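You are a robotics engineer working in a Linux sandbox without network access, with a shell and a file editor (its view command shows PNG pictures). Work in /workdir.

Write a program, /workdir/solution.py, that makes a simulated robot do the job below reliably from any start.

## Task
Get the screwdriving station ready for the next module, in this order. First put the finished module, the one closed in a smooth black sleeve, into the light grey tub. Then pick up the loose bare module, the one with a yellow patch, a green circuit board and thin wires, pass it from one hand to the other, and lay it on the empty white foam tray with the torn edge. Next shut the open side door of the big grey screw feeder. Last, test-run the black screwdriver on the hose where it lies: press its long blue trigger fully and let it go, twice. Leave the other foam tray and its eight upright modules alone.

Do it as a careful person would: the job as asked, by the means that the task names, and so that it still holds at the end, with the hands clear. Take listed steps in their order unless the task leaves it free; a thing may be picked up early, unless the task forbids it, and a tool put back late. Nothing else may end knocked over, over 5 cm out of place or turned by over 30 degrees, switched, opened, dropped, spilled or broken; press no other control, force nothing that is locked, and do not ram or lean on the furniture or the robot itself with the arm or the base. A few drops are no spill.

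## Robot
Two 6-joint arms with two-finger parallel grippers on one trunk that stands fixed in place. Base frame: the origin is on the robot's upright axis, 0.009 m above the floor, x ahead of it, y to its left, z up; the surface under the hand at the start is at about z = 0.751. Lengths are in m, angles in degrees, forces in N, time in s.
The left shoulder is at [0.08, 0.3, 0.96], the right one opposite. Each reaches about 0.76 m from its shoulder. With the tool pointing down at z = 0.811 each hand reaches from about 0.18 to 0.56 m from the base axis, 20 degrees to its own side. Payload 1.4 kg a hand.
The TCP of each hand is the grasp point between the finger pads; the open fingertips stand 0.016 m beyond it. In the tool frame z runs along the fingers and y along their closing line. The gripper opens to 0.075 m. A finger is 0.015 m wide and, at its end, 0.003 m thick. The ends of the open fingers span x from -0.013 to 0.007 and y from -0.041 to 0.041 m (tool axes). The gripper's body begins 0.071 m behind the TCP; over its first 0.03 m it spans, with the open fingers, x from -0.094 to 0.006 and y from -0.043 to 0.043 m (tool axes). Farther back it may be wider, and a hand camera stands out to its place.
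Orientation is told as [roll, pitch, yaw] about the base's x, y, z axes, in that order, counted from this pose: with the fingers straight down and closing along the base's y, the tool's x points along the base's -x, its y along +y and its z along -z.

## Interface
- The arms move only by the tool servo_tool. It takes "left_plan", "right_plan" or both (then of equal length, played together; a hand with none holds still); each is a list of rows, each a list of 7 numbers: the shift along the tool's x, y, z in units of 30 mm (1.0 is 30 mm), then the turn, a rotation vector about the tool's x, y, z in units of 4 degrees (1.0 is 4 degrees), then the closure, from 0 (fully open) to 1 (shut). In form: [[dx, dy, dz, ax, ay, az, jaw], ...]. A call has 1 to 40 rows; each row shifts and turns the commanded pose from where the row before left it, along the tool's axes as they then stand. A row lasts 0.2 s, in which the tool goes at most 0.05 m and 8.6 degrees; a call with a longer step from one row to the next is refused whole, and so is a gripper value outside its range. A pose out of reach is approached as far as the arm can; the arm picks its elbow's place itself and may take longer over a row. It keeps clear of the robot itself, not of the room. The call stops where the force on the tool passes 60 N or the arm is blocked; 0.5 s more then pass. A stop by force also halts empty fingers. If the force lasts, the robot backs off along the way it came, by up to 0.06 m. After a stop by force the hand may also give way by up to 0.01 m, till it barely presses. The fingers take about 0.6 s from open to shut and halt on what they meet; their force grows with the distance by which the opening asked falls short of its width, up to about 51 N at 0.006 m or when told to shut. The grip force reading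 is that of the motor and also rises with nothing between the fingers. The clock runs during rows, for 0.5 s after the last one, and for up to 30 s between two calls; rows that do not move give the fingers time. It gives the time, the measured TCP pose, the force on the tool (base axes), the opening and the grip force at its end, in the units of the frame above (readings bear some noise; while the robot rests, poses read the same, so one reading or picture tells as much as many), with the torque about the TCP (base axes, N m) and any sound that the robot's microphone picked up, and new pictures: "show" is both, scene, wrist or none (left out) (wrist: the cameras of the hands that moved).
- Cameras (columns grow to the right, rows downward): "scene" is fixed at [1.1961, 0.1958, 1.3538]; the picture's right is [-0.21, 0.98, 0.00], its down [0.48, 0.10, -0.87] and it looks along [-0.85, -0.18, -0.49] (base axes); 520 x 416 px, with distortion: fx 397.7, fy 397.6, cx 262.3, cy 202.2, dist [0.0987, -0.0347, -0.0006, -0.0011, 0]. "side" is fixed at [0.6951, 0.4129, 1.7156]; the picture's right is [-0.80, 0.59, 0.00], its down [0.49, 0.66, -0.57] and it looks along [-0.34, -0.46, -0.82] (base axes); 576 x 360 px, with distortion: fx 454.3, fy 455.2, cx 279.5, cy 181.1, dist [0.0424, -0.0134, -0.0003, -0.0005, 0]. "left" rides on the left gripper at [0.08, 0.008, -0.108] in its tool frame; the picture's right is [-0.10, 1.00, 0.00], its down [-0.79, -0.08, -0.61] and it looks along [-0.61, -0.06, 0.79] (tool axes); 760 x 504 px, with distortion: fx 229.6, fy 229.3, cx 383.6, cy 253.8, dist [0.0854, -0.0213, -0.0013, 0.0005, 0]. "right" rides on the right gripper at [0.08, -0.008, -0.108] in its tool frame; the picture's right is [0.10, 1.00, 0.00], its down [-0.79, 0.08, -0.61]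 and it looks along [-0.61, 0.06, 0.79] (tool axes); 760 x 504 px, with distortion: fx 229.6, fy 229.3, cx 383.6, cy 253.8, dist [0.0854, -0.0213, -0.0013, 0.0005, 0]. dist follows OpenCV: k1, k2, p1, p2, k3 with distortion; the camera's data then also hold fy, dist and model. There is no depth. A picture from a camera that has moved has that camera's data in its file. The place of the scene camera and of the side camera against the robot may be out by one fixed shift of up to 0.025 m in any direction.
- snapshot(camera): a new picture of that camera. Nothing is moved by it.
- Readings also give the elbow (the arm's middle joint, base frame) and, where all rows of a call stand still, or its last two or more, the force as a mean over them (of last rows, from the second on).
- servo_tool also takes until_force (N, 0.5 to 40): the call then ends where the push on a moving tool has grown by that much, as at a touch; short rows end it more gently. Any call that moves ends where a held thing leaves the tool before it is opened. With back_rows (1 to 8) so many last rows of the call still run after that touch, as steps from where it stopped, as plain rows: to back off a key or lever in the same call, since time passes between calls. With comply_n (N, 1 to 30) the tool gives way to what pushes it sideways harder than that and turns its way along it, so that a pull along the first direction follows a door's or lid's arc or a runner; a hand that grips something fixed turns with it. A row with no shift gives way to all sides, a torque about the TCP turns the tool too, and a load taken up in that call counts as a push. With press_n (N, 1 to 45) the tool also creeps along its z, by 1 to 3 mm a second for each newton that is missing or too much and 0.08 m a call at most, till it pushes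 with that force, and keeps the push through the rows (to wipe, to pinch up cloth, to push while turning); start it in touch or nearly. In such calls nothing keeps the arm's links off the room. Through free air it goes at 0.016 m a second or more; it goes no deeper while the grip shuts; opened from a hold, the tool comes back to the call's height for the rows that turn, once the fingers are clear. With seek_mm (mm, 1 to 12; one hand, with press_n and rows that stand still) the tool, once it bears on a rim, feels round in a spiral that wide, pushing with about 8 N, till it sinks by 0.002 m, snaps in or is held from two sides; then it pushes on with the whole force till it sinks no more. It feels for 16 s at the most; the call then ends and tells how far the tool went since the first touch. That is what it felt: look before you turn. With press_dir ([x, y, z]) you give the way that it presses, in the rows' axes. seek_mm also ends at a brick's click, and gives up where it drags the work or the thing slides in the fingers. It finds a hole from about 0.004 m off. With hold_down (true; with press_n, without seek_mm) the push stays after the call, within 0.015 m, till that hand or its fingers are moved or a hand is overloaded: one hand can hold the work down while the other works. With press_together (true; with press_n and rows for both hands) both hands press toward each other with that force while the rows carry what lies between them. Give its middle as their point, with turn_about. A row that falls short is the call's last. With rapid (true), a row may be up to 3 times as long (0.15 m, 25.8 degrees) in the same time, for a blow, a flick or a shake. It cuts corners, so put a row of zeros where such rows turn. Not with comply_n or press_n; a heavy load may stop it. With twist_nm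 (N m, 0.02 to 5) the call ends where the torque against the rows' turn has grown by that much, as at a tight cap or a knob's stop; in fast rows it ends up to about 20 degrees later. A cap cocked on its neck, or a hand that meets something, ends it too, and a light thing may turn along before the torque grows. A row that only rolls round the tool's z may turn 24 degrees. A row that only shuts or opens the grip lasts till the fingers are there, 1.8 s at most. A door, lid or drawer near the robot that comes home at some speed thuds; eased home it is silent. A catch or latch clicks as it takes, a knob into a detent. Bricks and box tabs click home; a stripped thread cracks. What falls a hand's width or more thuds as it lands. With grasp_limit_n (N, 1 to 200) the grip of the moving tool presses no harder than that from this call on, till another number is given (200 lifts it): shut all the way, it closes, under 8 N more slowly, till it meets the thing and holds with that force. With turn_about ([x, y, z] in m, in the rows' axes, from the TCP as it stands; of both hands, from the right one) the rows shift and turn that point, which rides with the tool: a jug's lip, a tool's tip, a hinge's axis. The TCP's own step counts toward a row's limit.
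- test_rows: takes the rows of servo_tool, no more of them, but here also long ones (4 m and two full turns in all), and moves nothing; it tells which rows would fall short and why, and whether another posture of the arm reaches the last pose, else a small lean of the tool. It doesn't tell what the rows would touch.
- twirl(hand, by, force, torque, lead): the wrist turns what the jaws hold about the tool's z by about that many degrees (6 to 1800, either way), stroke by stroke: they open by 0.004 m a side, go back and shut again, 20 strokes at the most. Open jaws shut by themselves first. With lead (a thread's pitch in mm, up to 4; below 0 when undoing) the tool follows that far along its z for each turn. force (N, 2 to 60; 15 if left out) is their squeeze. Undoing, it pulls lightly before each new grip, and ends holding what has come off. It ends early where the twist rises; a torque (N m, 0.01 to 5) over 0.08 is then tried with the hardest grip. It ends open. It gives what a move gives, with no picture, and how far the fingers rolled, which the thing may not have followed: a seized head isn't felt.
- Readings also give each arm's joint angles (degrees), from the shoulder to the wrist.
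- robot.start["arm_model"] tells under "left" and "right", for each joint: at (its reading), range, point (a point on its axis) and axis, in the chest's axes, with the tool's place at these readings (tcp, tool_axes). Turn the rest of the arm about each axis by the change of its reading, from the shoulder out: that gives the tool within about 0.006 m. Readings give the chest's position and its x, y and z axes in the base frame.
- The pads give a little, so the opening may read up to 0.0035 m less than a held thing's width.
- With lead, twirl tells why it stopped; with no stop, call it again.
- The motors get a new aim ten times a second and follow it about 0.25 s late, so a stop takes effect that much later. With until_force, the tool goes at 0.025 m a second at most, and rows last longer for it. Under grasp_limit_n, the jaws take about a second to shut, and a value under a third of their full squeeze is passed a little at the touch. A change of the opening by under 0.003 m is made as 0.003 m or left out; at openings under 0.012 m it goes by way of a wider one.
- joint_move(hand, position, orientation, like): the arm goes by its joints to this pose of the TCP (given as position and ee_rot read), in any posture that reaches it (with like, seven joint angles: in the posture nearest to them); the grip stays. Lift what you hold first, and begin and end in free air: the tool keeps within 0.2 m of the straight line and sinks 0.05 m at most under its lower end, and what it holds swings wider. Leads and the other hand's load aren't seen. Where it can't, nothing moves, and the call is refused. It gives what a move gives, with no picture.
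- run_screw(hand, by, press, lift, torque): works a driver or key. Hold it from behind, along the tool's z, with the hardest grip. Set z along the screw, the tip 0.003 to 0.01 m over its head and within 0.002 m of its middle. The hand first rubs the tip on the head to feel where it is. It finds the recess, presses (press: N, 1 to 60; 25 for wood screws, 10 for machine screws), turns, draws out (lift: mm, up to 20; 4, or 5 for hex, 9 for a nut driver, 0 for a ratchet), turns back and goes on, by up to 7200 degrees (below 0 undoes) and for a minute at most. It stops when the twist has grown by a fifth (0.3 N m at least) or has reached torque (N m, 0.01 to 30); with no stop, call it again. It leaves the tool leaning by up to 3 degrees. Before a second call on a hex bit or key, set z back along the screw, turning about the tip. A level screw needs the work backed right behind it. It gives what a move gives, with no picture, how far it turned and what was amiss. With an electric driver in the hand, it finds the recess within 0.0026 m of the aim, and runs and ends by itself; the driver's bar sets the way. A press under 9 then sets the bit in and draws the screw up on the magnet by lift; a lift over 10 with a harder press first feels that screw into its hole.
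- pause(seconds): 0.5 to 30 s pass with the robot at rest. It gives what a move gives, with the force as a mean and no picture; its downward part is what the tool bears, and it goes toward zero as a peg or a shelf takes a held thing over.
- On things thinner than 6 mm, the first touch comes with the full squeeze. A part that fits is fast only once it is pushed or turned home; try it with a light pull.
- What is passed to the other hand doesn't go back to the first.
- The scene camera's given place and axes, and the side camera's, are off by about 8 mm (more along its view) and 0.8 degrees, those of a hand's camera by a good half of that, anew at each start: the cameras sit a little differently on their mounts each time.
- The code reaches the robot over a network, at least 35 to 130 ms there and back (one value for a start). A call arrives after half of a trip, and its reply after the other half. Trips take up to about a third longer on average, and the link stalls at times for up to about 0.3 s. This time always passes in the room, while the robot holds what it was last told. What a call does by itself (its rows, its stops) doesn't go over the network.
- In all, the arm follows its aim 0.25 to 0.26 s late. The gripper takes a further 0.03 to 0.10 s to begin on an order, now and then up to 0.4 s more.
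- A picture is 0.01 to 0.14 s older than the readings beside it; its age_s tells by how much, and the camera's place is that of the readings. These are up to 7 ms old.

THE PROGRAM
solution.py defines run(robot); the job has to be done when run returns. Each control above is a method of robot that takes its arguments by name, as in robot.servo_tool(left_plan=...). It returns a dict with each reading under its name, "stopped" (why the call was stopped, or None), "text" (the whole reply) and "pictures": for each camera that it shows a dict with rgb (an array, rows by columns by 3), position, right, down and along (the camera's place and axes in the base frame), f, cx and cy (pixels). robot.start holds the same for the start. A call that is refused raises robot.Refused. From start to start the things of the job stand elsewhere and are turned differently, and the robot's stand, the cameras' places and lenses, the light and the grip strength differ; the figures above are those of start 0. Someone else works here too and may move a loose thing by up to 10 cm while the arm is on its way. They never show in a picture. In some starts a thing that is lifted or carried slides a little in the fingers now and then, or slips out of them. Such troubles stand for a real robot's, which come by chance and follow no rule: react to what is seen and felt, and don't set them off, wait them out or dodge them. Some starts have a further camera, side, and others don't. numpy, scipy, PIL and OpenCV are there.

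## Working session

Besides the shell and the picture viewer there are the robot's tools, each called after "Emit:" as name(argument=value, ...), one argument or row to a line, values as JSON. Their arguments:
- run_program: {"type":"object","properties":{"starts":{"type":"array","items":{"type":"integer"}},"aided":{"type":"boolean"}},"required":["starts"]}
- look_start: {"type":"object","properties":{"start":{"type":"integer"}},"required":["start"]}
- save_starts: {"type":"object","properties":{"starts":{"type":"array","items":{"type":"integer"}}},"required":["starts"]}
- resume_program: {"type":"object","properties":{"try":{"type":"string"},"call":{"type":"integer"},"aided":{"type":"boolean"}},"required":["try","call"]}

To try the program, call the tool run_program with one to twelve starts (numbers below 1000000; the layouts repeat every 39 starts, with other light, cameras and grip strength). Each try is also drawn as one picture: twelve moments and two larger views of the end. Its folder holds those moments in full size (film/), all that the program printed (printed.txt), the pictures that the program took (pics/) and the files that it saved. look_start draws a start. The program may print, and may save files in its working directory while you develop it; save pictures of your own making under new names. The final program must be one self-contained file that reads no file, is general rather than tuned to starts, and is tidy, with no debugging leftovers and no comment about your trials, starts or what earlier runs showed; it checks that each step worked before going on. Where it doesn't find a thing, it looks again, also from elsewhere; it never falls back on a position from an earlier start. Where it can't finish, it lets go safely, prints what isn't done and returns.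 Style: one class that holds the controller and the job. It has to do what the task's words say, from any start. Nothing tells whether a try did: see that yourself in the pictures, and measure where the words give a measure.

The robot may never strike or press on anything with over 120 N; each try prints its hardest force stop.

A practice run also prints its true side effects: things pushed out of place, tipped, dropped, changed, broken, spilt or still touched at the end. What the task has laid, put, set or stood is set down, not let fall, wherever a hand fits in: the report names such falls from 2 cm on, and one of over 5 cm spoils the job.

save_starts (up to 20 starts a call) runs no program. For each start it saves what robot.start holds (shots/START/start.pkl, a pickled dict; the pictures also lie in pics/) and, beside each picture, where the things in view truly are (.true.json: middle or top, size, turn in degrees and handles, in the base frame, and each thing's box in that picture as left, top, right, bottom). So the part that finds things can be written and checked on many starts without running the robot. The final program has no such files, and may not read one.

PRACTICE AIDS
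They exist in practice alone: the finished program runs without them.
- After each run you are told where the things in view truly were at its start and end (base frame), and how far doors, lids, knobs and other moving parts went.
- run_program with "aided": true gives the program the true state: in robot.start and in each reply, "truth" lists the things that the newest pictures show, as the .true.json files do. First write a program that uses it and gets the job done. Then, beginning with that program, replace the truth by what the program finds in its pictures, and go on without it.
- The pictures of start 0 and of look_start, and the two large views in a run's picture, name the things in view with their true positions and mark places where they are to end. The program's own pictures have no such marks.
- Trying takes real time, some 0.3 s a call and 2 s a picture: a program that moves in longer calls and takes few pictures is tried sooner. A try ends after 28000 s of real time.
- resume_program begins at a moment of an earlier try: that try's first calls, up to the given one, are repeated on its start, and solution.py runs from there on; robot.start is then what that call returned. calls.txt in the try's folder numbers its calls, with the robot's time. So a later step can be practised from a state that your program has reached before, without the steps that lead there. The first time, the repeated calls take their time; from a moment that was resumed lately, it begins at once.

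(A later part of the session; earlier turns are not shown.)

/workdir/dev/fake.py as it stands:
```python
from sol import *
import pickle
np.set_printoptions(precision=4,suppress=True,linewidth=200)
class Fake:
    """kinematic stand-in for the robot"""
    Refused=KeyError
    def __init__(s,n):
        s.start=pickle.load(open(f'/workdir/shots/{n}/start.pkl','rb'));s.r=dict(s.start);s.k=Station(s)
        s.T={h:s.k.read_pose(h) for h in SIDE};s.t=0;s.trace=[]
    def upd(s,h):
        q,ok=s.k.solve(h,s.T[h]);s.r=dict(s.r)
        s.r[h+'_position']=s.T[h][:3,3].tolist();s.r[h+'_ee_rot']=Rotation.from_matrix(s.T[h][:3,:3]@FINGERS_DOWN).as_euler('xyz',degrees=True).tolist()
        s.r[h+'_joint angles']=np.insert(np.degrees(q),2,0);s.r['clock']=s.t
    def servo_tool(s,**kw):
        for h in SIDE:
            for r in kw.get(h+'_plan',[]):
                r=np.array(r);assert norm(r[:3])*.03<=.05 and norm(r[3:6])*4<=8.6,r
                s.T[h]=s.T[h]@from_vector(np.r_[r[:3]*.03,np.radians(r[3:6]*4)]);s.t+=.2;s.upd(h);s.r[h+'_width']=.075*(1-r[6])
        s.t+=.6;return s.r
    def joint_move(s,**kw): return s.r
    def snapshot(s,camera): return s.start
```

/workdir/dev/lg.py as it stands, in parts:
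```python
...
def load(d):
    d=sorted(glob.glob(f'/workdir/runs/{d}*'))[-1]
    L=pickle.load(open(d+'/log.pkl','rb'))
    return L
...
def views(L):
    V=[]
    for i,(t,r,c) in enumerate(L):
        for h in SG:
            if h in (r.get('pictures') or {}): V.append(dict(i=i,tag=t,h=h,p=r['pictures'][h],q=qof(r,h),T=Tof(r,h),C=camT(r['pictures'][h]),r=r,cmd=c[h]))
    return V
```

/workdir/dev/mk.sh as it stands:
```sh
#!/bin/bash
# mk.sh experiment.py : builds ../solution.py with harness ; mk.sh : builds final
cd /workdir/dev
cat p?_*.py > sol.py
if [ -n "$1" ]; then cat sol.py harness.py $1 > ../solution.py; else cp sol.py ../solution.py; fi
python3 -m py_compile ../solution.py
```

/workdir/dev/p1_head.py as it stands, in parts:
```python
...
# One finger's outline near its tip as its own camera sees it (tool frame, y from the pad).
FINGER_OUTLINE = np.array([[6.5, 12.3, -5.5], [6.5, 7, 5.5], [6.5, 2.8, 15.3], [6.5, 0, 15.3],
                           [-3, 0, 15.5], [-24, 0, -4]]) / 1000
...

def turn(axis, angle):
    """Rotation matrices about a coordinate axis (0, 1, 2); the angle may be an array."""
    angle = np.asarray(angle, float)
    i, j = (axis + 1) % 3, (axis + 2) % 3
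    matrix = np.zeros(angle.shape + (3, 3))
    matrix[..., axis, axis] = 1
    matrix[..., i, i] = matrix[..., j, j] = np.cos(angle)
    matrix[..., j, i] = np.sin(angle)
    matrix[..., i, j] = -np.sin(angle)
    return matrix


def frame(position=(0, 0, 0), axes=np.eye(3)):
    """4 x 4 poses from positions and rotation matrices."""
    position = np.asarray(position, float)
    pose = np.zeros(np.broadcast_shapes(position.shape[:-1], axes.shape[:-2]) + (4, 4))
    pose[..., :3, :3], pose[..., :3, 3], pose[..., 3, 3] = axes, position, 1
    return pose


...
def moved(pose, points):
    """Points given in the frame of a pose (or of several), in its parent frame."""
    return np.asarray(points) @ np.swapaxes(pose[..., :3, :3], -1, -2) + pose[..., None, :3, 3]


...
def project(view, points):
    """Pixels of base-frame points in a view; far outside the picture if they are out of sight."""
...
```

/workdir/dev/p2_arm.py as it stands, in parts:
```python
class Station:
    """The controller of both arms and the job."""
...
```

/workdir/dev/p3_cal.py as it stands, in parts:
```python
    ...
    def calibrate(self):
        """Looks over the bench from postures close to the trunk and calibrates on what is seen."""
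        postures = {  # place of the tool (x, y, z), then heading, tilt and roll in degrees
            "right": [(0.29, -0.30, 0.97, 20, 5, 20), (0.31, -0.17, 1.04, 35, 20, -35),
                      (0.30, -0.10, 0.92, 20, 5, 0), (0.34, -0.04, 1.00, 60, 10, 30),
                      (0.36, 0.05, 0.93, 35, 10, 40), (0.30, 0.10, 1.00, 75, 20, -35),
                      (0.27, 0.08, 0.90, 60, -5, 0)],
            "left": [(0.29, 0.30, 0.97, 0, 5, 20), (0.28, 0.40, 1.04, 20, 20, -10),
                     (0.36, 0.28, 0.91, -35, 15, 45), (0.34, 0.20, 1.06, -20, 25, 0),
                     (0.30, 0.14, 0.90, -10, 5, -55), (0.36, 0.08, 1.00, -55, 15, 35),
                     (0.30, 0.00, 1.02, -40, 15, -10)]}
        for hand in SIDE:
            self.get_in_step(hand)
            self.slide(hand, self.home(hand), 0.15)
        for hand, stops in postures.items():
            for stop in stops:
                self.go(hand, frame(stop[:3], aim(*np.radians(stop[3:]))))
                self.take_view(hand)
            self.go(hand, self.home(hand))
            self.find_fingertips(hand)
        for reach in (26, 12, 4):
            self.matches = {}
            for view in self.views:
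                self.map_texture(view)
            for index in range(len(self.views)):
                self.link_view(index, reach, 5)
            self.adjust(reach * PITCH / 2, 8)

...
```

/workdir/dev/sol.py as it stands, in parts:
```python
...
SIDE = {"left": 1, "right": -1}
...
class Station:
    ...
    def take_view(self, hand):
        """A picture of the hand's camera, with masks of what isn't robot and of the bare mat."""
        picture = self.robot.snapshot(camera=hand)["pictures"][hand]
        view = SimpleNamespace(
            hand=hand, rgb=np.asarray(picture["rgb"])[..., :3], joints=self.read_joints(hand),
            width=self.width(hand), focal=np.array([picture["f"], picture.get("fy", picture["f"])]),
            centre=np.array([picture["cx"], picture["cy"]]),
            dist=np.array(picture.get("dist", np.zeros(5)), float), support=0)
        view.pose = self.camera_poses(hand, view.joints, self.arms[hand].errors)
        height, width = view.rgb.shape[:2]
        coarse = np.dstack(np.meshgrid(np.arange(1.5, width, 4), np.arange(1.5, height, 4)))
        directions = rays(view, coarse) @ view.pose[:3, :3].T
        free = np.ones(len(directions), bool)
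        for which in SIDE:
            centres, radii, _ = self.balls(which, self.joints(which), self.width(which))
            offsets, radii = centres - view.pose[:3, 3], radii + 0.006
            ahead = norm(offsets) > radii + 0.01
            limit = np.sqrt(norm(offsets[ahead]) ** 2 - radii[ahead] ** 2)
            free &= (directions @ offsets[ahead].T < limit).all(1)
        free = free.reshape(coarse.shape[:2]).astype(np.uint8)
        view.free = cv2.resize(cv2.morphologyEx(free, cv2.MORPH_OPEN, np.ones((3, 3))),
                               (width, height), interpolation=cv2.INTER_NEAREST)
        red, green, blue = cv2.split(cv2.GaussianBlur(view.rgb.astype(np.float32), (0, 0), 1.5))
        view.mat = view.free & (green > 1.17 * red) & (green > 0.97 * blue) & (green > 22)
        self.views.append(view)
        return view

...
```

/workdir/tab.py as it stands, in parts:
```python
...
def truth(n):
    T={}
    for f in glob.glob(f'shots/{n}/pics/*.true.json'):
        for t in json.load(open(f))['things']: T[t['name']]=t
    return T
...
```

View /workdir/start0/pics/000_scene.png

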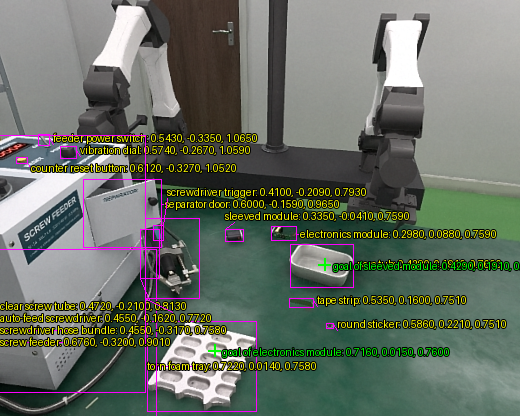

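```bash
cd /workdir/dev && cat lg.py && cat ../tab.py | head -40 && python3 -c "
import json
d=json.load(open('/workdir/shots/0/pics/000_scene.true.json')) if __import__('os').path.exists('/workdir/shots/0/pics/000_scene.true.json') else None
print(json.dumps(d)[:5000])
"; ls /workdir/shots/0 /workdir/shots/0/pics
```

```text
from base import *
import glob
def load(d):
    d=sorted(glob.glob(f'/workdir/runs/{d}*'))[-1]
    L=pickle.load(open(d+'/log.pkl','rb'))
    return L
def img(p): return cv2.imdecode(p['rgb'],1)
def mont(ims,cols,name,sc=1,labels=None):
    ims=[cv2.resize(i,None,fx=sc,fy=sc,interpolation=cv2.INTER_CUBIC if sc>1 else cv2.INTER_AREA) for i in ims]
    H=max(i.shape[0] for i in ims);W=max(i.shape[1] for i in ims)
    out=np.zeros((H*((len(ims)+cols-1)//cols),W*cols,3),np.uint8)
    for k,i in enumerate(ims):
        if i.ndim==2: i=np.dstack([i]*3)
        i=np.ascontiguousarray(i)
        if labels is not None: cv2.putText(i,str(labels[k]),(3,16),0,0.55,(0,255,255),1,cv2.LINE_AA)
        out[k//cols*H:k//cols*H+i.shape[0],k%cols*W:k%cols*W+i.shape[1]]=i
    cv2.imwrite('/workdir/v/'+name+'.png',out)
def camT(p): return pose(p['position'],Ro.from_matrix(np.array([p['right'],p['down'],p['along']]).T).as_matrix())
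def Kof(p): return np.array([[p['f'],0,p['cx']],[0,p['fy'],p['cy']],[0,0,1.]])
def projc(p,Xc):
    z=np.maximum(Xc[...,2],1e-4);x=Xc[...,0]/z;y=Xc[...,1]/z;r2=np.minimum(x*x+y*y,4.2);k1,k2,p1,p2,_=p['dist']
    g=1+k1*r2+k2*r2*r2
    return np.stack([p['f']*(x*g+2*p1*x*y+p2*(r2+2*x*x))+p['cx'],p['fy']*(y*g+p1*(r2+2*y*y)+2*p2*x*y)+p['cy']],-1)
def proj(p,T,X): return projc(p,(np.asarray(X)-T[:3,3])@T[:3,:3])
def rays(p,uv):
    n=cv2.undistortPointsIter(np.asarray(uv,float).reshape(-1,1,2),Kof(p),np.array(p['dist'],float),None,None,(3,40,1e-7))[:,0]
    r=np.c_[n,np.ones(len(n))];return r/np.linalg.norm(r,axis=1)[:,None]
def views(L):
    V=[]
    for i,(t,r,c) in enumerate(L):
        for h in SG:
            if h in (r.get('pictures') or {}): V.append(dict(i=i,tag=t,h=h,p=r['pictures'][h],q=qof(r,h),T=Tof(r,h),C=camT(r['pictures'][h]),r=r,cmd=c[h]))
    return V
import pickle,json,glob,numpy as np,os
def truth(n):
    T={}
    for f in glob.glob(f'shots/{n}/pics/*.true.json'):
        for t in json.load(open(f))['things']: T[t['name']]=t
    return T
if __name__=='__main__':
  names=set()
  for n in range(40):
    T=truth(n); names|=set(T)
    s=pickle.load(open(f'shots/{n}/start.pkl','rb'))
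    def f(k):
        t=T.get(k)
        return '-' if t is None else '(%.3f %.3f %4d t%d)'%(t['centre'][0],t['centre'][1],t['yaw'],t['tilt'])
    d=T['separator door']; tr=T['screwdriver trigger']
    print(n,'S',f('sleeved module'),'T',f('pass tub'),'E',f('electronics module'),'F',f('torn foam tray'),'z',T['pass tub']['foot_top_z'][0], len(s['pictures']))
  for n in range(40):
    T=truth(n)
    s=pickle.load(open(f'shots/{n}/start.pkl','rb'))
    d=T['separator door']; tr=T['screwdriver trigger']
    print(n,'FD',f('screw feeder'),'door',d['pivot'],d['now'],'SD',f('auto-feed screwdriver'),tr['handles'],s['left_position'],s['right_position'])
  for n in range(40):
    T=truth(n)
    s=pickle.load(open(f'shots/{n}/start.pkl','rb'))
    print(n,[T[k]['size'] for k in ['sleeved module','pass tub','electronics module','torn foam tray','screw feeder','auto-feed screwdriver']], s['pictures']['scene']['position'])
  print(names)
{"time_s": 0.0, "things": [{"name": "sleeved module", "centre": [0.335, -0.041, 0.759], "size": [0.045, 0.034, 0.017], "yaw": -65.0, "tilt": 0, "foot_top_z": [0.751, 0.768], "box": [225, 229, 243, 241]}, {"name": "pass tub", "centre": [0.429, 0.191, 0.769], "size": [0.126, 0.087, 0.037], "yaw": -103.0, "tilt": 0, "foot_top_z": [0.751, 0.787], "box": [290, 244, 353, 287]}, {"name": "electronics module", "centre": [0.298, 0.088, 0.759], "size": [0.062, 0.035, 0.018], "yaw": 80.0, "tilt": 0, "foot_top_z": [0.751, 0.768], "box": [271, 226, 296, 240]}, {"name": "torn foam tray", "centre": [0.722, 0.014, 0.758], "size": [0.134, 0.144, 0.014], "yaw": 85.0, "tilt": 0, "foot_top_z": [0.751, 0.765], "box": [147, 321, 256, 411]}, {"name": "separator door", "centre": [0.6, -0.159, 0.965], "handles": [[0.574, -0.119, 0.976]], "moves": "turns", "axis": [0.0, 0.0, -1.0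], "pivot": [0.651, -0.196, 0.916], "now": 40.0, "shut_open": [0.0, 110.0], "box": [83, 179, 161, 247]}, {"name": "screwdriver trigger", "centre": [0.41, -0.209, 0.793], "handles": [[0.427, -0.197, 0.795]], "moves": "turns", "axis": [-0.58, 0.82, 0.0], "pivot": [0.385, -0.227, 0.791], "now": -0.0, "shut_open": [0.0, 3.0], "box": [153, 225, 163, 240]}, {"name": "screwdriver direction switch", "centre": [0.358, -0.241, 0.79], "handles": [[0.358, -0.241, 0.792]], "moves": "slides", "axis": [0.58, -0.82, 0.0], "now": -0.004, "shut_open": [-0.004, 0.004]}, {"name": "screwdriver hose bundle", "centre": [0.455, -0.317, 0.758], "corners": [[0.844, -0.306, 0.775], [0.797, -0.152, 0.756], [0.152, -0.365, 0.756], [0.228, -0.524, 0.756]], "top_z": 0.775, "box": [-15, 249, 156, 417]}, {"name": "clear screw tube", "centre": [0.472, -0.21, 0.813], "corners": [[0.564, -0.147, 0.799], [0.566, -0.135, 0.793], [0.364, -0.27, 0.774], [0.364, -0.27, 0.774]], "top_z": 0.84, "box": [140, 229, 159, 278]}, {"name": "auto-feed screwdriver", "centre": [0.455, -0.162, 0.772], "size": [0.33, 0.088, 0.044], "yaw": -145.0, "tilt": 1, "foot_top_z": [0.748, 0.796], "handles": [[0.408, -0.211, 0.77]], "box": [145, 218, 199, 298]}, {"name": "tape strip", "centre": [0.535, 0.16, 0.751], "size": [0.047, 0.012, 0.0], "yaw": -95.0, "tilt": 0, "foot_top_z": [0.751, 0.751], "box": [289, 298, 313, 307]}, {"name": "round sticker", "centre": [0.586, 0.221, 0.751], "size": [0.014, 0.013, 0.0], "yaw": -25.0, "tilt": 0, "foot_top_z": [0.751, 0.751], "box": [326, 323, 333, 328]}, {"name": "feeder power switch", "centre": [0.543, -0.335, 1.065], "handles": [[0.543, -0.337, 1.069]], "moves": "turns", "axis": [1.0, 0.04, 0.0], "pivot": [0.543, -0.33, 1.054], "now": 24.0, "shut_open": [-24.0, 24.0], "box": [38, 134, 49, 145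]}, {"name": "vibration dial", "centre": [0.574, -0.267, 1.059], "handles": [[0.574, -0.267, 1.06]], "moves": "turns", "axis": [0.0, 0.0, -1.0], "pivot": [0.574, -0.267, 1.051], "now": 0.0, "shut_open": [-110.0, 110.0], "box": [60, 146, 76, 158]}, {"name": "counter reset button", "centre": [0.612, -0.327, 1.052], "handles": [[0.612, -0.327, 1.055]], "moves": "slides", "axis": [0.0, 0.0, -1.0], "now": -0.0, "shut_open": [0.0, 0.002], "box": [16, 157, 27, 163]}, {"name": "screw feeder", "centre": [0.676, -0.32, 0.901], "size": [0.355, 0.249, 0.3], "yaw": -178.0, "tilt": 0, "foot_top_z": [0.751, 1.051], "box": [-14, 135, 145, 392]}]}
/workdir/shots/0:
pics
start.pkl

/workdir/shots/0/pics:
000_left.json
000_left.png
000_left.true.json
000_right.json
000_right.png
000_right.true.json
000_scene.json
000_scene.png
000_scene.true.json
000_side.json
000_side.png
000_side.true.json
```

```bash
cd /workdir/dev && python3 - <<'E'
s=open('p1_head.py').read()
a=s.index('FINGER_OUTLINE = '); b=s.index('\n\n\ndef turn')
s=s[:a]+'''FINGER_OUTLINE = np.array([[6.5, 9.3, -14.4], [6.5, 6.2, -0.5], [6.5, 2.8, 15.6], [6.2, 0, 15.4],
                           [-3.7, 0, 15.6], [-21.8, 0, -6.3]]) / 1000
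FINGERTIP = np.array([0.0065, 0.0015, 0.016])'''+s[b:]
open('p1_head.py','w').write(s)
s=open('p3_cal.py').read()
s=s.replace("(0.27, 0.08, 0.90, 60, -5, 0)","(0.31, 0.02, 0.91, 45, 0, -10)")
open('p3_cal.py','w').write(s)
E
./mk.sh x1.py && cat > /tmp/t.py <<'E'
import sys; sys.path.insert(0,'/workdir/dev')
from fake import *
f=Fake(0); st=Station(f)
og=st.go
def go(h,g,*a):
    r=og(h,g,*a); print(h,g[:3,3],r,f.t); return r
st.go=go
st.calibrate()
E
python3 /tmp/t.py
```

```text
right [ 0.29 -0.3   0.97] True 5.800000000000002
right [ 0.31 -0.17  1.04] True 8.200000000000003
right [ 0.3  -0.1   0.92] True 9.999999999999998
right [ 0.34 -0.04  1.  ] True 13.199999999999989
right [0.36 0.05 0.93] True 14.799999999999985
right [0.3 0.1 1. ] True 16.999999999999982
right [0.31 0.02 0.91] True 18.79999999999998
right [ 0.29 -0.3   0.97] True 21.599999999999973
left [0.29 0.3  0.97] True 23.19999999999997
left [0.28 0.4  1.04] True 24.999999999999968
left [0.36 0.28 0.91] True 26.999999999999964
left [0.34 0.2  1.06] True 28.99999999999996
left [0.3  0.14 0.9 ] True 31.599999999999955
left [0.36 0.08 1.  ] True 33.99999999999997
left [0.3  0.   1.02] True 35.99999999999999
left [0.29 0.3  0.97] True 38.60000000000002
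```

Emit:
run_program(
  starts=[0,11],
  aided=true,
)

```text
start 0: the program crashed; ended at 67 s after 48 calls; force stops 0; side effects: none; picture: runs/007_start0/film.png
truly, at the start (base frame, m): sleeved module middle [0.335, -0.041, 0.759], turned -65.0 degrees; pass tub middle [0.429, 0.191, 0.769], turned -103.0 degrees; electronics module middle [0.298, 0.088, 0.759], turned 80.0 degrees; torn foam tray middle [0.722, 0.014, 0.758], turned 85.0 degrees; separator door middle [0.6, -0.159, 0.965], turned to 40.0 degrees (shut 0.0, open 110.0); screwdriver trigger middle [0.41, -0.209, 0.793], turned to -0.0 degrees (shut 0.0, open 3.0); screwdriver direction switch middle [0.358, -0.241, 0.79], slid to -0.004 (shut -0.004, open 0.004); screwdriver hose bundle middle [0.455, -0.317, 0.758]; clear screw tube middle [0.472, -0.21, 0.813]; auto-feed screwdriver middle [0.455, -0.162, 0.772], turned -145.0 degrees; tape strip middle [0.535, 0.16, 0.751], turned -95.0 degrees; round sticker middle [0.586, 0.221, 0.751], turned -25.0 degrees; feeder power switch middle [0.543, -0.335, 1.065], turned to 24.0 degrees (shut -24.0, open 24.0); vibration dial middle [0.574, -0.267, 1.059], turned to 0.0 degrees (shut -110.0, open 110.0); counter reset button middle [0.612, -0.327, 1.052], slid to -0.0 (shut 0.0, open 0.002); screw feeder middle [0.676, -0.32, 0.901], turned -178.0 degrees
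truly, at the end (base frame, m): sleeved module middle [0.335, -0.041, 0.759], turned -65.0 degrees; pass tub middle [0.429, 0.191, 0.769], turned -103.0 degrees; electronics module middle [0.298, 0.088, 0.759], turned 80.0 degrees; torn foam tray middle [0.722, 0.014, 0.758], turned 85.0 degrees; separator door middle [0.6, -0.159, 0.965], turned to 40.0 degrees (shut 0.0, open 110.0); screwdriver trigger middle [0.41, -0.209, 0.793], turned to -0.0 degrees (shut 0.0, open 3.0); plastic crumb middle [0.668, 0.021, 0.758], turned 108.0 degrees; screwdriver direction switch middle [0.358, -0.241, 0.79], slid to -0.004 (shut -0.004, open 0.004); tape strip middle [0.535, 0.16, 0.751], turned -95.0 degrees; round sticker middle [0.586, 0.221, 0.751], turned -25.0 degrees; cable tie offcut middle [0.818, -0.131, 0.751], turned -21.0 degrees; manual feed button middle [0.708, -0.193, 0.809], slid to -0.0 (shut 0.0, open 0.002); clear screw tube middle [0.472, -0.21, 0.813]; change bit button middle [0.706, -0.193, 0.783], slid to -0.0 (shut 0.0, open 0.002); screwdriver hose bundle middle [0.455, -0.317, 0.758]; auto-feed screwdriver middle [0.455, -0.162, 0.772], turned -145.0 degrees
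truly, parts that move: separator door turns from 0 (shut) to 110 (open) degrees: 40 at the start, 40 to 40 on the way, 40 at the end; screwdriver trigger turns from 0 (shut) to 3 (open) degrees: -0 at the start, -0 to -0 on the way, -0 at the end; screwdriver direction switch slides from -4 (shut) to 4 (open) mm: -4 at the start, -4 to -4 on the way, -4 at the end; feeder power switch turns from -24 (shut) to 24 (open) degrees: 24 at the start, 24 to 24 on the way, 24 at the end; vibration dial turns from -110 (shut) to 110 (open) degrees: 0 at the start, 0 to 0 on the way, 0 at the end; counter reset button slides from 0 (shut) to 2 (open) mm: -0 at the start, -0 to -0 on the way, -0 at the end; manual feed button slides from 0 (shut) to 2 (open) mm: -0 at the start, -0 to -0 on the way, -0 at the end; change bit button slides from 0 (shut) to 2 (open) mm: -0 at the start, -0 to -0 on the way, -0 at the end
Traceback (most recent call last):
  File "solution.py", line 659, in run
    try: main(st, rec)
         ~~~~^^^^^^^^^
  File "solution.py", line 683, in main
    r = st.go(h, g); e0 = st.tool(h)[:3, 3] - g[:3, 3]; n = len(rec.log)
  File "solution.py", line 403, in go
    return path is not None and self.follow(hand, path, speed)
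                                ~~~~~~~~~~~^^^^^^^^^^^^^^^^^^^
  File "solution.py", line 346, in follow
    return self.play(hand, rows + JOINT_FRICTION * np.tanh(8 * heading), **options)
           ~~~~~~~~~^^^^^^^^^^^^^^^^^^^^^^^^^^^^^^^^^^^^^^^^^^^^^^^^^^^^^^^^^^^^^^^
  File "solution.py", line 304, in play
    self.reading = self.robot.servo_tool(**{f"{hand}_plan": rows.tolist()}, **options)
                   ~~~~~~~~~~~~~~~~~~~~~^^^^^^^^^^^^^^^^^^^^^^^^^^^^^^^^^^^^^^^^^^^^^^
  File "solution.py", line 652, in call
    try: r = getattr(s.r, name)(**kw)
             ~~~~~~~~~~~~~~~~~~^^^^^^
Refused: row 21 steps farther than a row can; nothing moved

start 11: the program ran to its end; ended at 101 s after 69 calls; force stops 0; side effects: sleeved module was dragged, not carried; picture: runs/007_start11/film.png
truly, at the start (base frame, m): sleeved module middle [0.451, 0.128, 0.777], turned -22.0 degrees; pass tub middle [0.445, 0.386, 0.786], turned -31.0 degrees; electronics module middle [0.488, 0.237, 0.777], turned 32.0 degrees; torn foam tray middle [0.668, 0.49, 0.775], turned -5.0 degrees; separator door middle [0.726, 0.227, 0.982], turned to 44.6 degrees (shut 0.0, open 110.0); screwdriver trigger middle [0.621, 0.055, 0.811], turned to -0.0 degrees (shut 0.0, open 3.0); round sticker middle [0.458, 0.49, 0.769], turned 18.0 degrees; auto-feed screwdriver middle [0.622, 0.121, 0.79], turned -102.0 degrees; clear screw tube middle [0.666, 0.096, 0.831]; screwdriver direction switch middle [0.605, -0.004, 0.808], slid to -0.004 (shut -0.004, open 0.004); manual feed button middle [0.829, 0.269, 0.826], slid to -0.0 (shut 0.0, open 0.002); change bit button middle [0.827, 0.268, 0.8], slid to -0.0 (shut 0.0, open 0.002)
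truly, at the end (base frame, m): sleeved module middle [0.417, 0.188, 0.777], turned -25.0 degrees; pass tub middle [0.445, 0.386, 0.786], turned -31.0 degrees; electronics module middle [0.488, 0.237, 0.777], turned 32.0 degrees; torn foam tray middle [0.668, 0.49, 0.775], turned -5.0 degrees; separator door middle [0.726, 0.227, 0.982], turned to 44.6 degrees (shut 0.0, open 110.0); screwdriver trigger middle [0.621, 0.055, 0.811], turned to -0.0 degrees (shut 0.0, open 3.0); clear screw tube middle [0.666, 0.096, 0.831]; auto-feed screwdriver middle [0.622, 0.121, 0.79], turned -102.0 degrees; vibration dial middle [0.78, 0.125, 1.077], turned to 0.0 degrees (shut -110.0, open 110.0); screwdriver direction switch middle [0.605, -0.004, 0.808], slid to -0.004 (shut -0.004, open 0.004); feeder power switch middle [0.804, 0.053, 1.083], turned to 24.0 degrees (shut -24.0, open 24.0); counter reset button middle [0.849, 0.105, 1.07], slid to -0.0 (shut 0.0, open 0.002); screwdriver hose bundle middle [0.741, 0.015, 0.776]; screw feeder middle [0.891, 0.154, 0.918], turned -135.0 degrees; manual feed button middle [0.829, 0.269, 0.826], slid to -0.0 (shut 0.0, open 0.002); round sticker middle [0.458, 0.49, 0.769], turned 18.0 degrees
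truly, parts that move: separator door turns from 0 (shut) to 110 (open) degrees: 44.6 at the start, 44.6 to 44.6 on the way, 44.6 at the end; screwdriver trigger turns from 0 (shut) to 3 (open) degrees: -0 at the start, -0 to -0 on the way, -0 at the end; screwdriver direction switch slides from -4 (shut) to 4 (open) mm: -4 at the start, -4 to -4 on the way, -4 at the end; manual feed button slides from 0 (shut) to 2 (open) mm: -0 at the start, -0 to -0 on the way, -0 at the end; change bit button slides from 0 (shut) to 2 (open) mm: -0 at the start, -0 to -0 on the way, -0 at the end; vibration dial turns from -110 (shut) to 110 (open) degrees: 0 at the start, 0 to 0 on the way, 0 at the end; feeder power switch turns from -24 (shut) to 24 (open) degrees: 24 at the start, 24 to 24 on the way, 24 at the end; hopper lid turns from 0 (shut) to 108 (open) degrees: -0 at the start, -0 to -0 on the way, -0 at the end
```

```bash
cd /workdir/runs && cat 007_start0/say.txt 007_start11/say.txt
```

```text
left [ 2.  -0.8 -0.3 -1.2 -2.5 -6.4  0.   1.2  0.   0.4  0.4  0. ] [ 2.7 -3.5 -2.5] [-0.4  0.1 -0.3]
right [-2.2 -0.6  0.6  4.7  0.3  3.4  0.   1.   0.3  0.7  0.5  0. ] [ 0.9 -1.4  1.7] [0.3 0.2 0.3]
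bench 0.7550350024798047 0.751 83
sleeved module left True [-0.1  0.9 -0. ] 0 [-0.1  0.9 -0. ] corr [2.  4.3 0.2] rest [ 1.4  3.  -0.2 -4.6  2.  -3.4] bench 0.7545 410
pass tub left True [-1.   0.9 -2.8] 2 [ 1.3 -0.5  0.1] corr [ 0.3 -3.4  1. ] rest [ 0.1 -0.2 -1.1  1.5 -2.7  0.5] bench 0.7542 391
electronics module left True [-2.4  1.3 -3.2] 2 [-0.1 -0.6 -0.2] corr [ 0.6  2.6 -1.6] rest [ 0.5  2.   0.1 -3.7 -0.8 -4.1] bench 0.7539 396
torn foam tray left True [-1.3 -1.5  1.2] 1 [-1.2 -0.5  0. ] corr [-1.7 -1.5  6.1] rest [-0.1 -1.8 -2.8  4.2 -0.2  9. ] bench 0.7528 95
REFUSED servo_tool row 21 steps farther than a row can; nothing moved
cpu 9.697686586
left [ 1.3 -0.4  0.1 -0.7  0.9 -0.5  0.   0.6  0.3  0.5  0.2  0. ] [-3.9 -2.9  7.3] [ 0.1 -0.4  0.3]
right [-0.6 -0.8  0.5  1.5  1.5  3.8  0.   0.9  0.3  1.   0.5  0. ] [ 0.6 -1.   2.1] [ 0.3 -0.6  0.1]
bench 0.7688766651707847 0.768 83
sleeved module left True [-0.2  1.   0.3] 0 [-0.2  1.   0.3] corr [1.  0.2 2.1] rest [-0.8  0.7 -0.7 -1.3 -1.1 -3.6] bench 0.7695 314
pass tub left True [-1.  -0.2  0.3] 0 [-1.  -0.2  0.3] corr [-1.9 -3.3 -0.8] rest [ 1.2 -2.2  0.   7.8  3.4  1.2] bench 0.7692 330
electronics module left True [-0.6 -0.1  0.3] 0 [-0.6 -0.1  0.3] corr [ 1.   2.1 -0.1] rest [ 0.4 -0.1 -0.2  2.7 -0.8 -2.9] bench 0.7689 296
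torn foam tray left True [ 0.2 -1.9  2.4] 3 [ 0.5 -0.3 -0.3] corr [-0.8 -2.8 -0.7] rest [ 0.7 -2.  -0.8  5.2  2.6 -1.6] bench 0.7682 201
separator door left True [-1.1  1.2 -3.1] 3 [-0.1  0.2 -1. ] corr [1.4 3.4 2. ] rest [-0.7  1.  -0.6 -2.1 -1.8 -0.9] bench 0.7684 224
electronics module right True [  0.9  -4.4 -10.2] 5 [0.9 2.1 8. ] corr [ 0.4 -2.7 -0.4] rest [ 1.4 -0.9 -1.5  2.3 -2.9  0.7] bench 0.7681 312
screwdriver trigger right True [ 0.4 -0.2 -5.9] 2 [0.3 0.8 0.6] corr [ 0.   2.8 -0.5] rest [-0.4  1.2 -0.6 -1.5 -0.2 -2.8] bench 0.7681 297
separator door right True [ 0.7 -2.2  0.5] 5 [ 1.2 -2.   1.4] corr [-0.5  1.9  1.3] rest [-0.6  1.8 -0.3 -5.6 -4.1 -2.2] bench 0.7685 272
cpu 11.456230277000001
```

View /workdir/runs/007_start11/film.png

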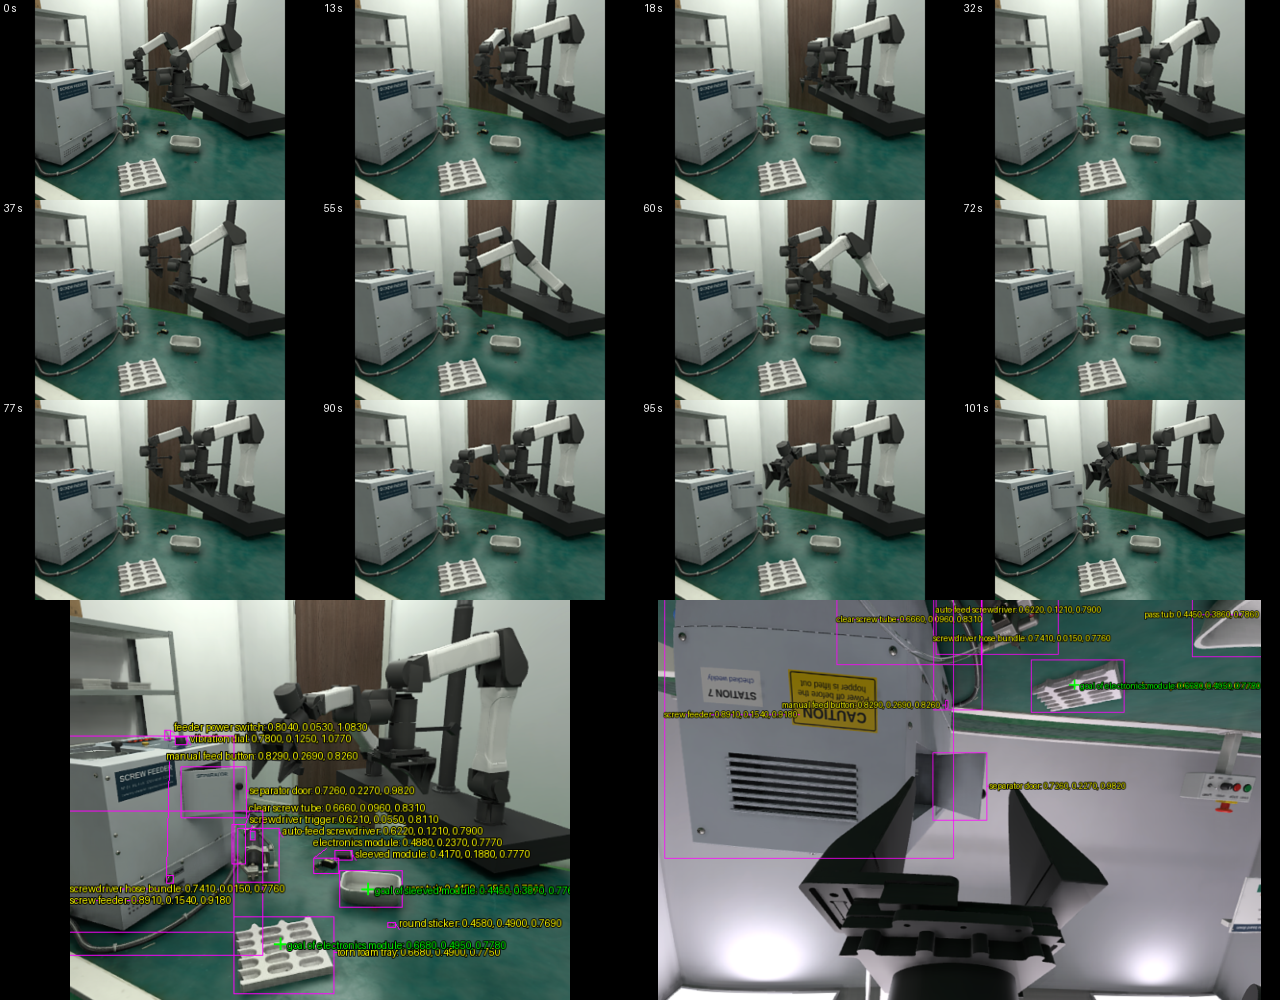

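```bash
cd /workdir/dev && cat > rl.py <<'E'
import pickle,glob,sys,os
from sol import *
np.set_printoptions(precision=4,suppress=True,linewidth=200)
def rdir(d): return sorted(glob.glob(f'/workdir/runs/{d}'))[-1] if glob.glob(f'/workdir/runs/{d}') else sorted(glob.glob(f'/workdir/runs/{d}*'))[-1]
def log(d): return pickle.load(open(rdir(d)+'/log.pkl','rb'))
def dec(r):
    r=dict(r)
    if r.get('pictures'): r['pictures']={k:{**p,'rgb':np.ascontiguousarray(cv2.imdecode(p['rgb'],1)[:,:,::-1])} for k,p in r['pictures'].items()}
    return r
def tr(r): return {t['name']:t for t in r.get('truth',[])}
def restore(d):
    """Station with the views of a run; view.truth = newest truth at that time"""
    L=log(d);S=pickle.load(open(rdir(d)+'/state.pkl','rb'))
    st=Station(SimpleNamespace(start=dec(L[0][1]),Refused=KeyError));st.L=L
    st.arms,st.bench,st.things,st.solids,st.matches=S['arms'],S['bench'],S['things'],S['solids'],S['matches']
    T={};k=0
    for i,(n,r,kw,_) in enumerate(L):
        T.update(tr(r))
        if n=='snapshot' and kw['camera'] in SIDE and k<len(S['views']):
            v=SimpleNamespace(**S['views'][k]);k+=1;v.rgb=dec(r)['pictures'][kw['camera']]['rgb'];H,W=v.rgb.shape[:2]
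            for m in('free','mat'): setattr(v,m,np.unpackbits(getattr(v,m))[:H*W].reshape(H,W))
            v.truth=dict(T);v.call=i;st.views.append(v)
    st.truth=T
    return st
def mont(ims,cols,name,sc=1,labels=None):
    ims=[cv2.resize(i,None,fx=sc,fy=sc,interpolation=cv2.INTER_CUBIC if sc>1 else cv2.INTER_AREA) for i in ims]
    H=max(i.shape[0] for i in ims);W=max(i.shape[1] for i in ims)
    out=np.zeros((H*((len(ims)+cols-1)//cols),W*cols,3),np.uint8)
    for k,i in enumerate(ims):
        if i.ndim==2: i=np.dstack([i]*3)
        i=np.ascontiguousarray(i)
        if labels is not None: cv2.putText(i,str(labels[k]),(3,14),0,0.45,(255,255,0),1,cv2.LINE_AA)
        out[k//cols*H:k//cols*H+i.shape[0],k%cols*W:k%cols*W+i.shape[1]]=i
    cv2.imwrite('/workdir/v/'+name+'.png',out[:,:,::-1])
E
python3 - <<'E'
from rl import *
L=log('007_start11')
for i,(n,r,kw,s) in enumerate(L):
    if 30<i<42:
        t=tr(r).get('sleeved module')
        print(i,n,r.get('clock'),r.get('left_position'),r.get('left_force'),t and t['centre'],s[-3:])
print(L[36][1].keys()); print(L[36][1]['text']); print(L[37][1]['text']);print(L[1][1]['text'])
E
```

```text
31 snapshot None None None [0.451, 0.128, 0.777] ['main', 'calibrate', 'take_view']
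32 servo_tool 41.5 [0.301, 0.0005, 1.0193] [-4.8, 7.5, -4.5] [0.451, 0.128, 0.777] ['go', 'follow', 'play']
33 snapshot None None None [0.451, 0.128, 0.777] ['main', 'calibrate', 'take_view']
34 servo_tool 44.3 [0.2913, 0.3, 0.9697] [-2.9, -1.0, -0.1] [0.451, 0.128, 0.777] ['go', 'follow', 'play']
35 servo_tool 54.8 [0.4524, 0.1359, 0.8496] [-9.2, 4.4, -0.3] [0.421, 0.179, 0.777] ['go', 'follow', 'play']
36 snapshot None None None [0.421, 0.18, 0.777] ['main', 'look', 'take_view']
37 servo_tool 58.1 [0.4401, 0.3912, 0.8762] [1.1, -0.5, 1.6] [0.417, 0.188, 0.777] ['go', 'follow', 'play']
38 snapshot None None None [0.417, 0.188, 0.777] ['main', 'look', 'take_view']
39 servo_tool 60.4 [0.4294, 0.2539, 0.8375] [2.9, 0.9, 0.3] [0.417, 0.188, 0.777] ['go', 'follow', 'play']
40 snapshot None None None [0.417, 0.188, 0.777] ['main', 'look', 'take_view']
41 servo_tool 63.8 [0.665, 0.4996, 0.879] [-7.6, -3.6, 0.6] [0.417, 0.188, 0.777] ['go', 'follow', 'play']
dict_keys(['stopped', 'text', 'taken', 'truth', 'pictures'])
taken
clock: 58.1
left_position: [0.4401, 0.3912, 0.8762]
left_ee_rot: [-0.8, 0.7, 14.2]
left_force: [1.1, -0.5, 1.6]
left_torque: [0.05, 0.04, 0.04]
left_width: 0.0749
left_grip_force: 0.1
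left_joint angles: [-13.8, 40.1, 0.0, 74.2, 66.4, 89.2, 0.3]
left_elbow: [0.2441, 0.3449, 1.1619]
right_position: [0.2897, -0.3004, 0.9694]
right_ee_rot: [0.0, 0.0, 0.1]
right_force: [0.6, 0.5, -1.8]
right_torque: [-0.05, -0.05, -0.07]
right_width: 0.0749
right_grip_force: 0.1
right_joint angles: [-0.1, 0.4, 0.0, 106.6, 73.0, 90.0, -0.2]
right_elbow: [0.0819, -0.3002, 1.224]
left joints allow a turn about the tool's z of: [120.0, -120.0]
chest position: [-0.0, 0.0, 0.9599]
chest axes: [[1.0, 0.0, 0.0], [0.0, 1.0, 0.0], [0.0, 0.0, 1.0]]
clock: 0.8
left_position: [0.3973, 0.2995, 0.8851]
left_ee_rot: [0.4, -0.1, -0.6]
left_force: [-0.2, -1.1, 0.3]
left_torque: [-0.01, -0.01, 0.0]
left_width: 0.0749
left_grip_force: 0.1
left_joint angles: [0.3, 26.7, 0.0, 93.3, 60.0, 90.4, -0.3]
left_elbow: [0.1991, 0.2989, 1.1959]
right_position: [0.3981, -0.297, 0.8839]
right_ee_rot: [0.3, -0.2, 0.7]
right_force: [-0.2, -0.2, 0.3]
right_torque: [0.05, 0.0, -0.02]
right_width: 0.0749
right_grip_force: 0.0
right_joint angles: [0.4, 26.8, 0.0, 93.3, 59.6, 89.7, -0.4]
right_elbow: [0.199, -0.2989, 1.1962]
chest position: [-0.0, 0.0, 0.9599]
chest axes: [[1.0, 0.0, 0.0], [0.0, 1.0, 0.0], [0.0, 0.0, 1.0]]
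```

```bash
cd /workdir/dev && python3 - <<'E'
from rl import *
st=restore('007_start11')
for i,(n,r,kw,s) in enumerate(st.L):
    if 50<i and n=='servo_tool':
        print(i,r.get('clock'),r['right_position'],np.delete(r['right_joint angles'],2),r['right_force'],s[-2:],np.array(kw.get('right_plan',[[0]*7]))[0,:6]*[30,30,30,4,4,4], [l for l in r['text'].splitlines() if not l.startswith(('left','right_','chest','clock'))])
for d in ['007_start0','007_start11']:
  st=restore(d);ims=[]
  for v in st.views[14:]:
    im=v.rgb.copy()
    for n,t in v.truth.items():
        if 'size' in t and n!='auto-feed screwdriver':
            P=moved(frame(t['centre'],turn(2,np.radians(t['yaw']))),np.array(list(product((-.5,.5),repeat=3)))*t['size'])
            for a in range(8):
                for b in (1,2,4):
                    if not a&b: cv2.polylines(im,[(project(v,np.linspace(P[a],P[a|b],20))*16).astype(np.int32)],False,(255,0,255),1,cv2.LINE_AA,4)
        for h in t.get('handles',[]): cv2.circle(im,tuple(project(v,h).astype(int)),2,(255,0,0),-1)
    ims.append(im)
  mont(ims[:4] if d[-1]=='0' else ims[2:],2,'o'+d)
E
```

```text
51 77.3 [0.2897, -0.3004, 0.9694] [ -0.1   0.4 106.6  73.   90.   -0.2] [1.0, 0.1, -1.9] ['follow', 'play'] [0 0 0 0 0 0] []
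52 81.8 [0.465, 0.2143, 0.8369] [51.6 74.8 25.4 37.8 88.5 -3.6] [-4.3, -5.7, -0.5] ['follow', 'play'] [-2.7477 13.6395  8.4513 -0.6999 -0.0285 -1.1255] ["right joints allow a turn about the tool's z of: [120.0, -110.0]"]
53 83.0 [0.4667, 0.217, 0.8468] [51.7 74.7 23.9 38.4 88.5 -3.7] [-2.2, -5.6, -0.8] ['settle', 'play'] [-8.5899  0.4404 -6.5027  0.0297 -0.964  -0.1402] ["right joints allow a turn about the tool's z of: [120.0, -110.0]"]
54 84.1 [0.4646, 0.2164, 0.8449] [51.8 74.3 24.9 38.2 88.5 -3.6] [4.6, 3.5, -0.4] ['settle', 'play'] [ 3.6129  1.9261  1.0838 -0.1465  0.5791 -0.1231] ["right joints allow a turn about the tool's z of: [120.0, -110.0]"]
55 85.2 [0.4629, 0.2188, 0.8471] [52.1 74.9 23.2 39.1 88.5 -3.7] [-6.4, -7.8, 0.2] ['settle', 'play'] [ 4.9345  1.0627  4.7917 -0.0919  0.4833 -0.1451] ["right joints allow a turn about the tool's z of: [120.0, -110.0]"]
56 86.2 [0.4651, 0.2164, 0.8424] [51.8 75.2 23.7 38.7 88.6 -3.8] [2.0, 3.5, -1.2] ['settle', 'play'] [-5.2722 -5.6778 -3.9111  0.3703 -0.7646  0.2931] ["right joints allow a turn about the tool's z of: [120.0, -110.0]"]
57 87.4 [0.4649, 0.2199, 0.8555] [52.  75.3 21.  40.1 88.6 -3.8] [3.5, 2.8, -0.4] ['settle', 'play'] [-3.4529  3.1293 -2.2557 -0.208  -0.418   0.3272] ["right joints allow a turn about the tool's z of: [120.0, -110.0]"]
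59 90.3 [0.4744, -0.0294, 0.8876] [32.9 55.5 43.3 69.5 88.4 -3.5] [2.2, 2.3, 0.6] ['follow', 'play'] [-1.448  -5.8611 -6.3462  0.4521  0.4891  0.3937] ["right joints allow a turn about the tool's z of: [120.0, -110.0]"]
60 91.3 [0.474, -0.0286, 0.8938] [33.  55.3 42.  70.6 88.4 -3.4] [0.3, 1.0, 0.1] ['settle', 'play'] [-1.6752  2.5192 -4.214  -0.09   -0.5667  0.1246] ["right joints allow a turn about the tool's z of: [120.0, -110.0]"]
61 92.4 [0.4744, -0.029, 0.8937] [33.  55.4 42.  70.6 88.4 -3.4] [5.3, 3.0, 0.8] ['settle', 'play'] [ 0.8232 -1.6221  0.5234  0.0537  0.0121 -0.0248] ["right joints allow a turn about the tool's z of: [120.0, -110.0]"]
63 95.5 [0.5877, 0.124, 0.997] [38.6 53.7 43.4 20.1 88.6 -3.3] [-5.6, -4.2, -1.4] ['follow', 'play'] [-10.6568   5.3767  -2.5255  -0.3122  -2.2527  -0.4219] ["right joints allow a turn about the tool's z of: [120.0, -110.0]"]
64 96.5 [0.5879, 0.1243, 0.9943] [38.7 53.7 43.9 19.5 88.6 -3.3] [1.4, 1.4, 1.1] ['settle', 'play'] [-3.7709  0.6885 -4.4142 -0.1965 -0.2046 -0.1154] ["right joints allow a turn about the tool's z of: [120.0, -110.0]"]
65 97.7 [0.5885, 0.1255, 0.9925] [38.7 53.7 44.5 18.6 88.5 -3.4] [-0.6, -1.2, -1.1] ['settle', 'play'] [-1.0262  0.6328 -0.3059 -0.0667 -0.2793 -0.104 ] ["right joints allow a turn about the tool's z of: [120.0, -110.0]"]
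66 98.8 [0.5887, 0.1247, 0.9983] [38.7 53.6 43.5 19.6 88.7 -3.4] [0.0, 0.7, 0.2] ['settle', 'play'] [-5.9065 -0.633  -3.3814  0.3104 -0.2854 -0.0337] ["right joints allow a turn about the tool's z of: [120.0, -110.0]"]
67 99.8 [0.5868, 0.1268, 0.9962] [38.9 53.5 44.2 19.  88.5 -3.4] [9.1, 7.6, 2.0] ['settle', 'play'] [ 0.7077  1.7371  0.2366 -0.4098 -0.0619 -0.0267] ["right joints allow a turn about the tool's z of: [120.0, -110.0]"]
68 100.9 [0.5881, 0.1246, 0.9974] [38.6 53.3 44.3 19.1 88.6 -3.5] [8.3, 7.8, 2.2] ['settle', 'play'] [ 0.5917 -5.7287 -0.2891  0.7213  0.0468  0.1714] ["right joints allow a turn about the tool's z of: [120.0, -110.0]"]
```

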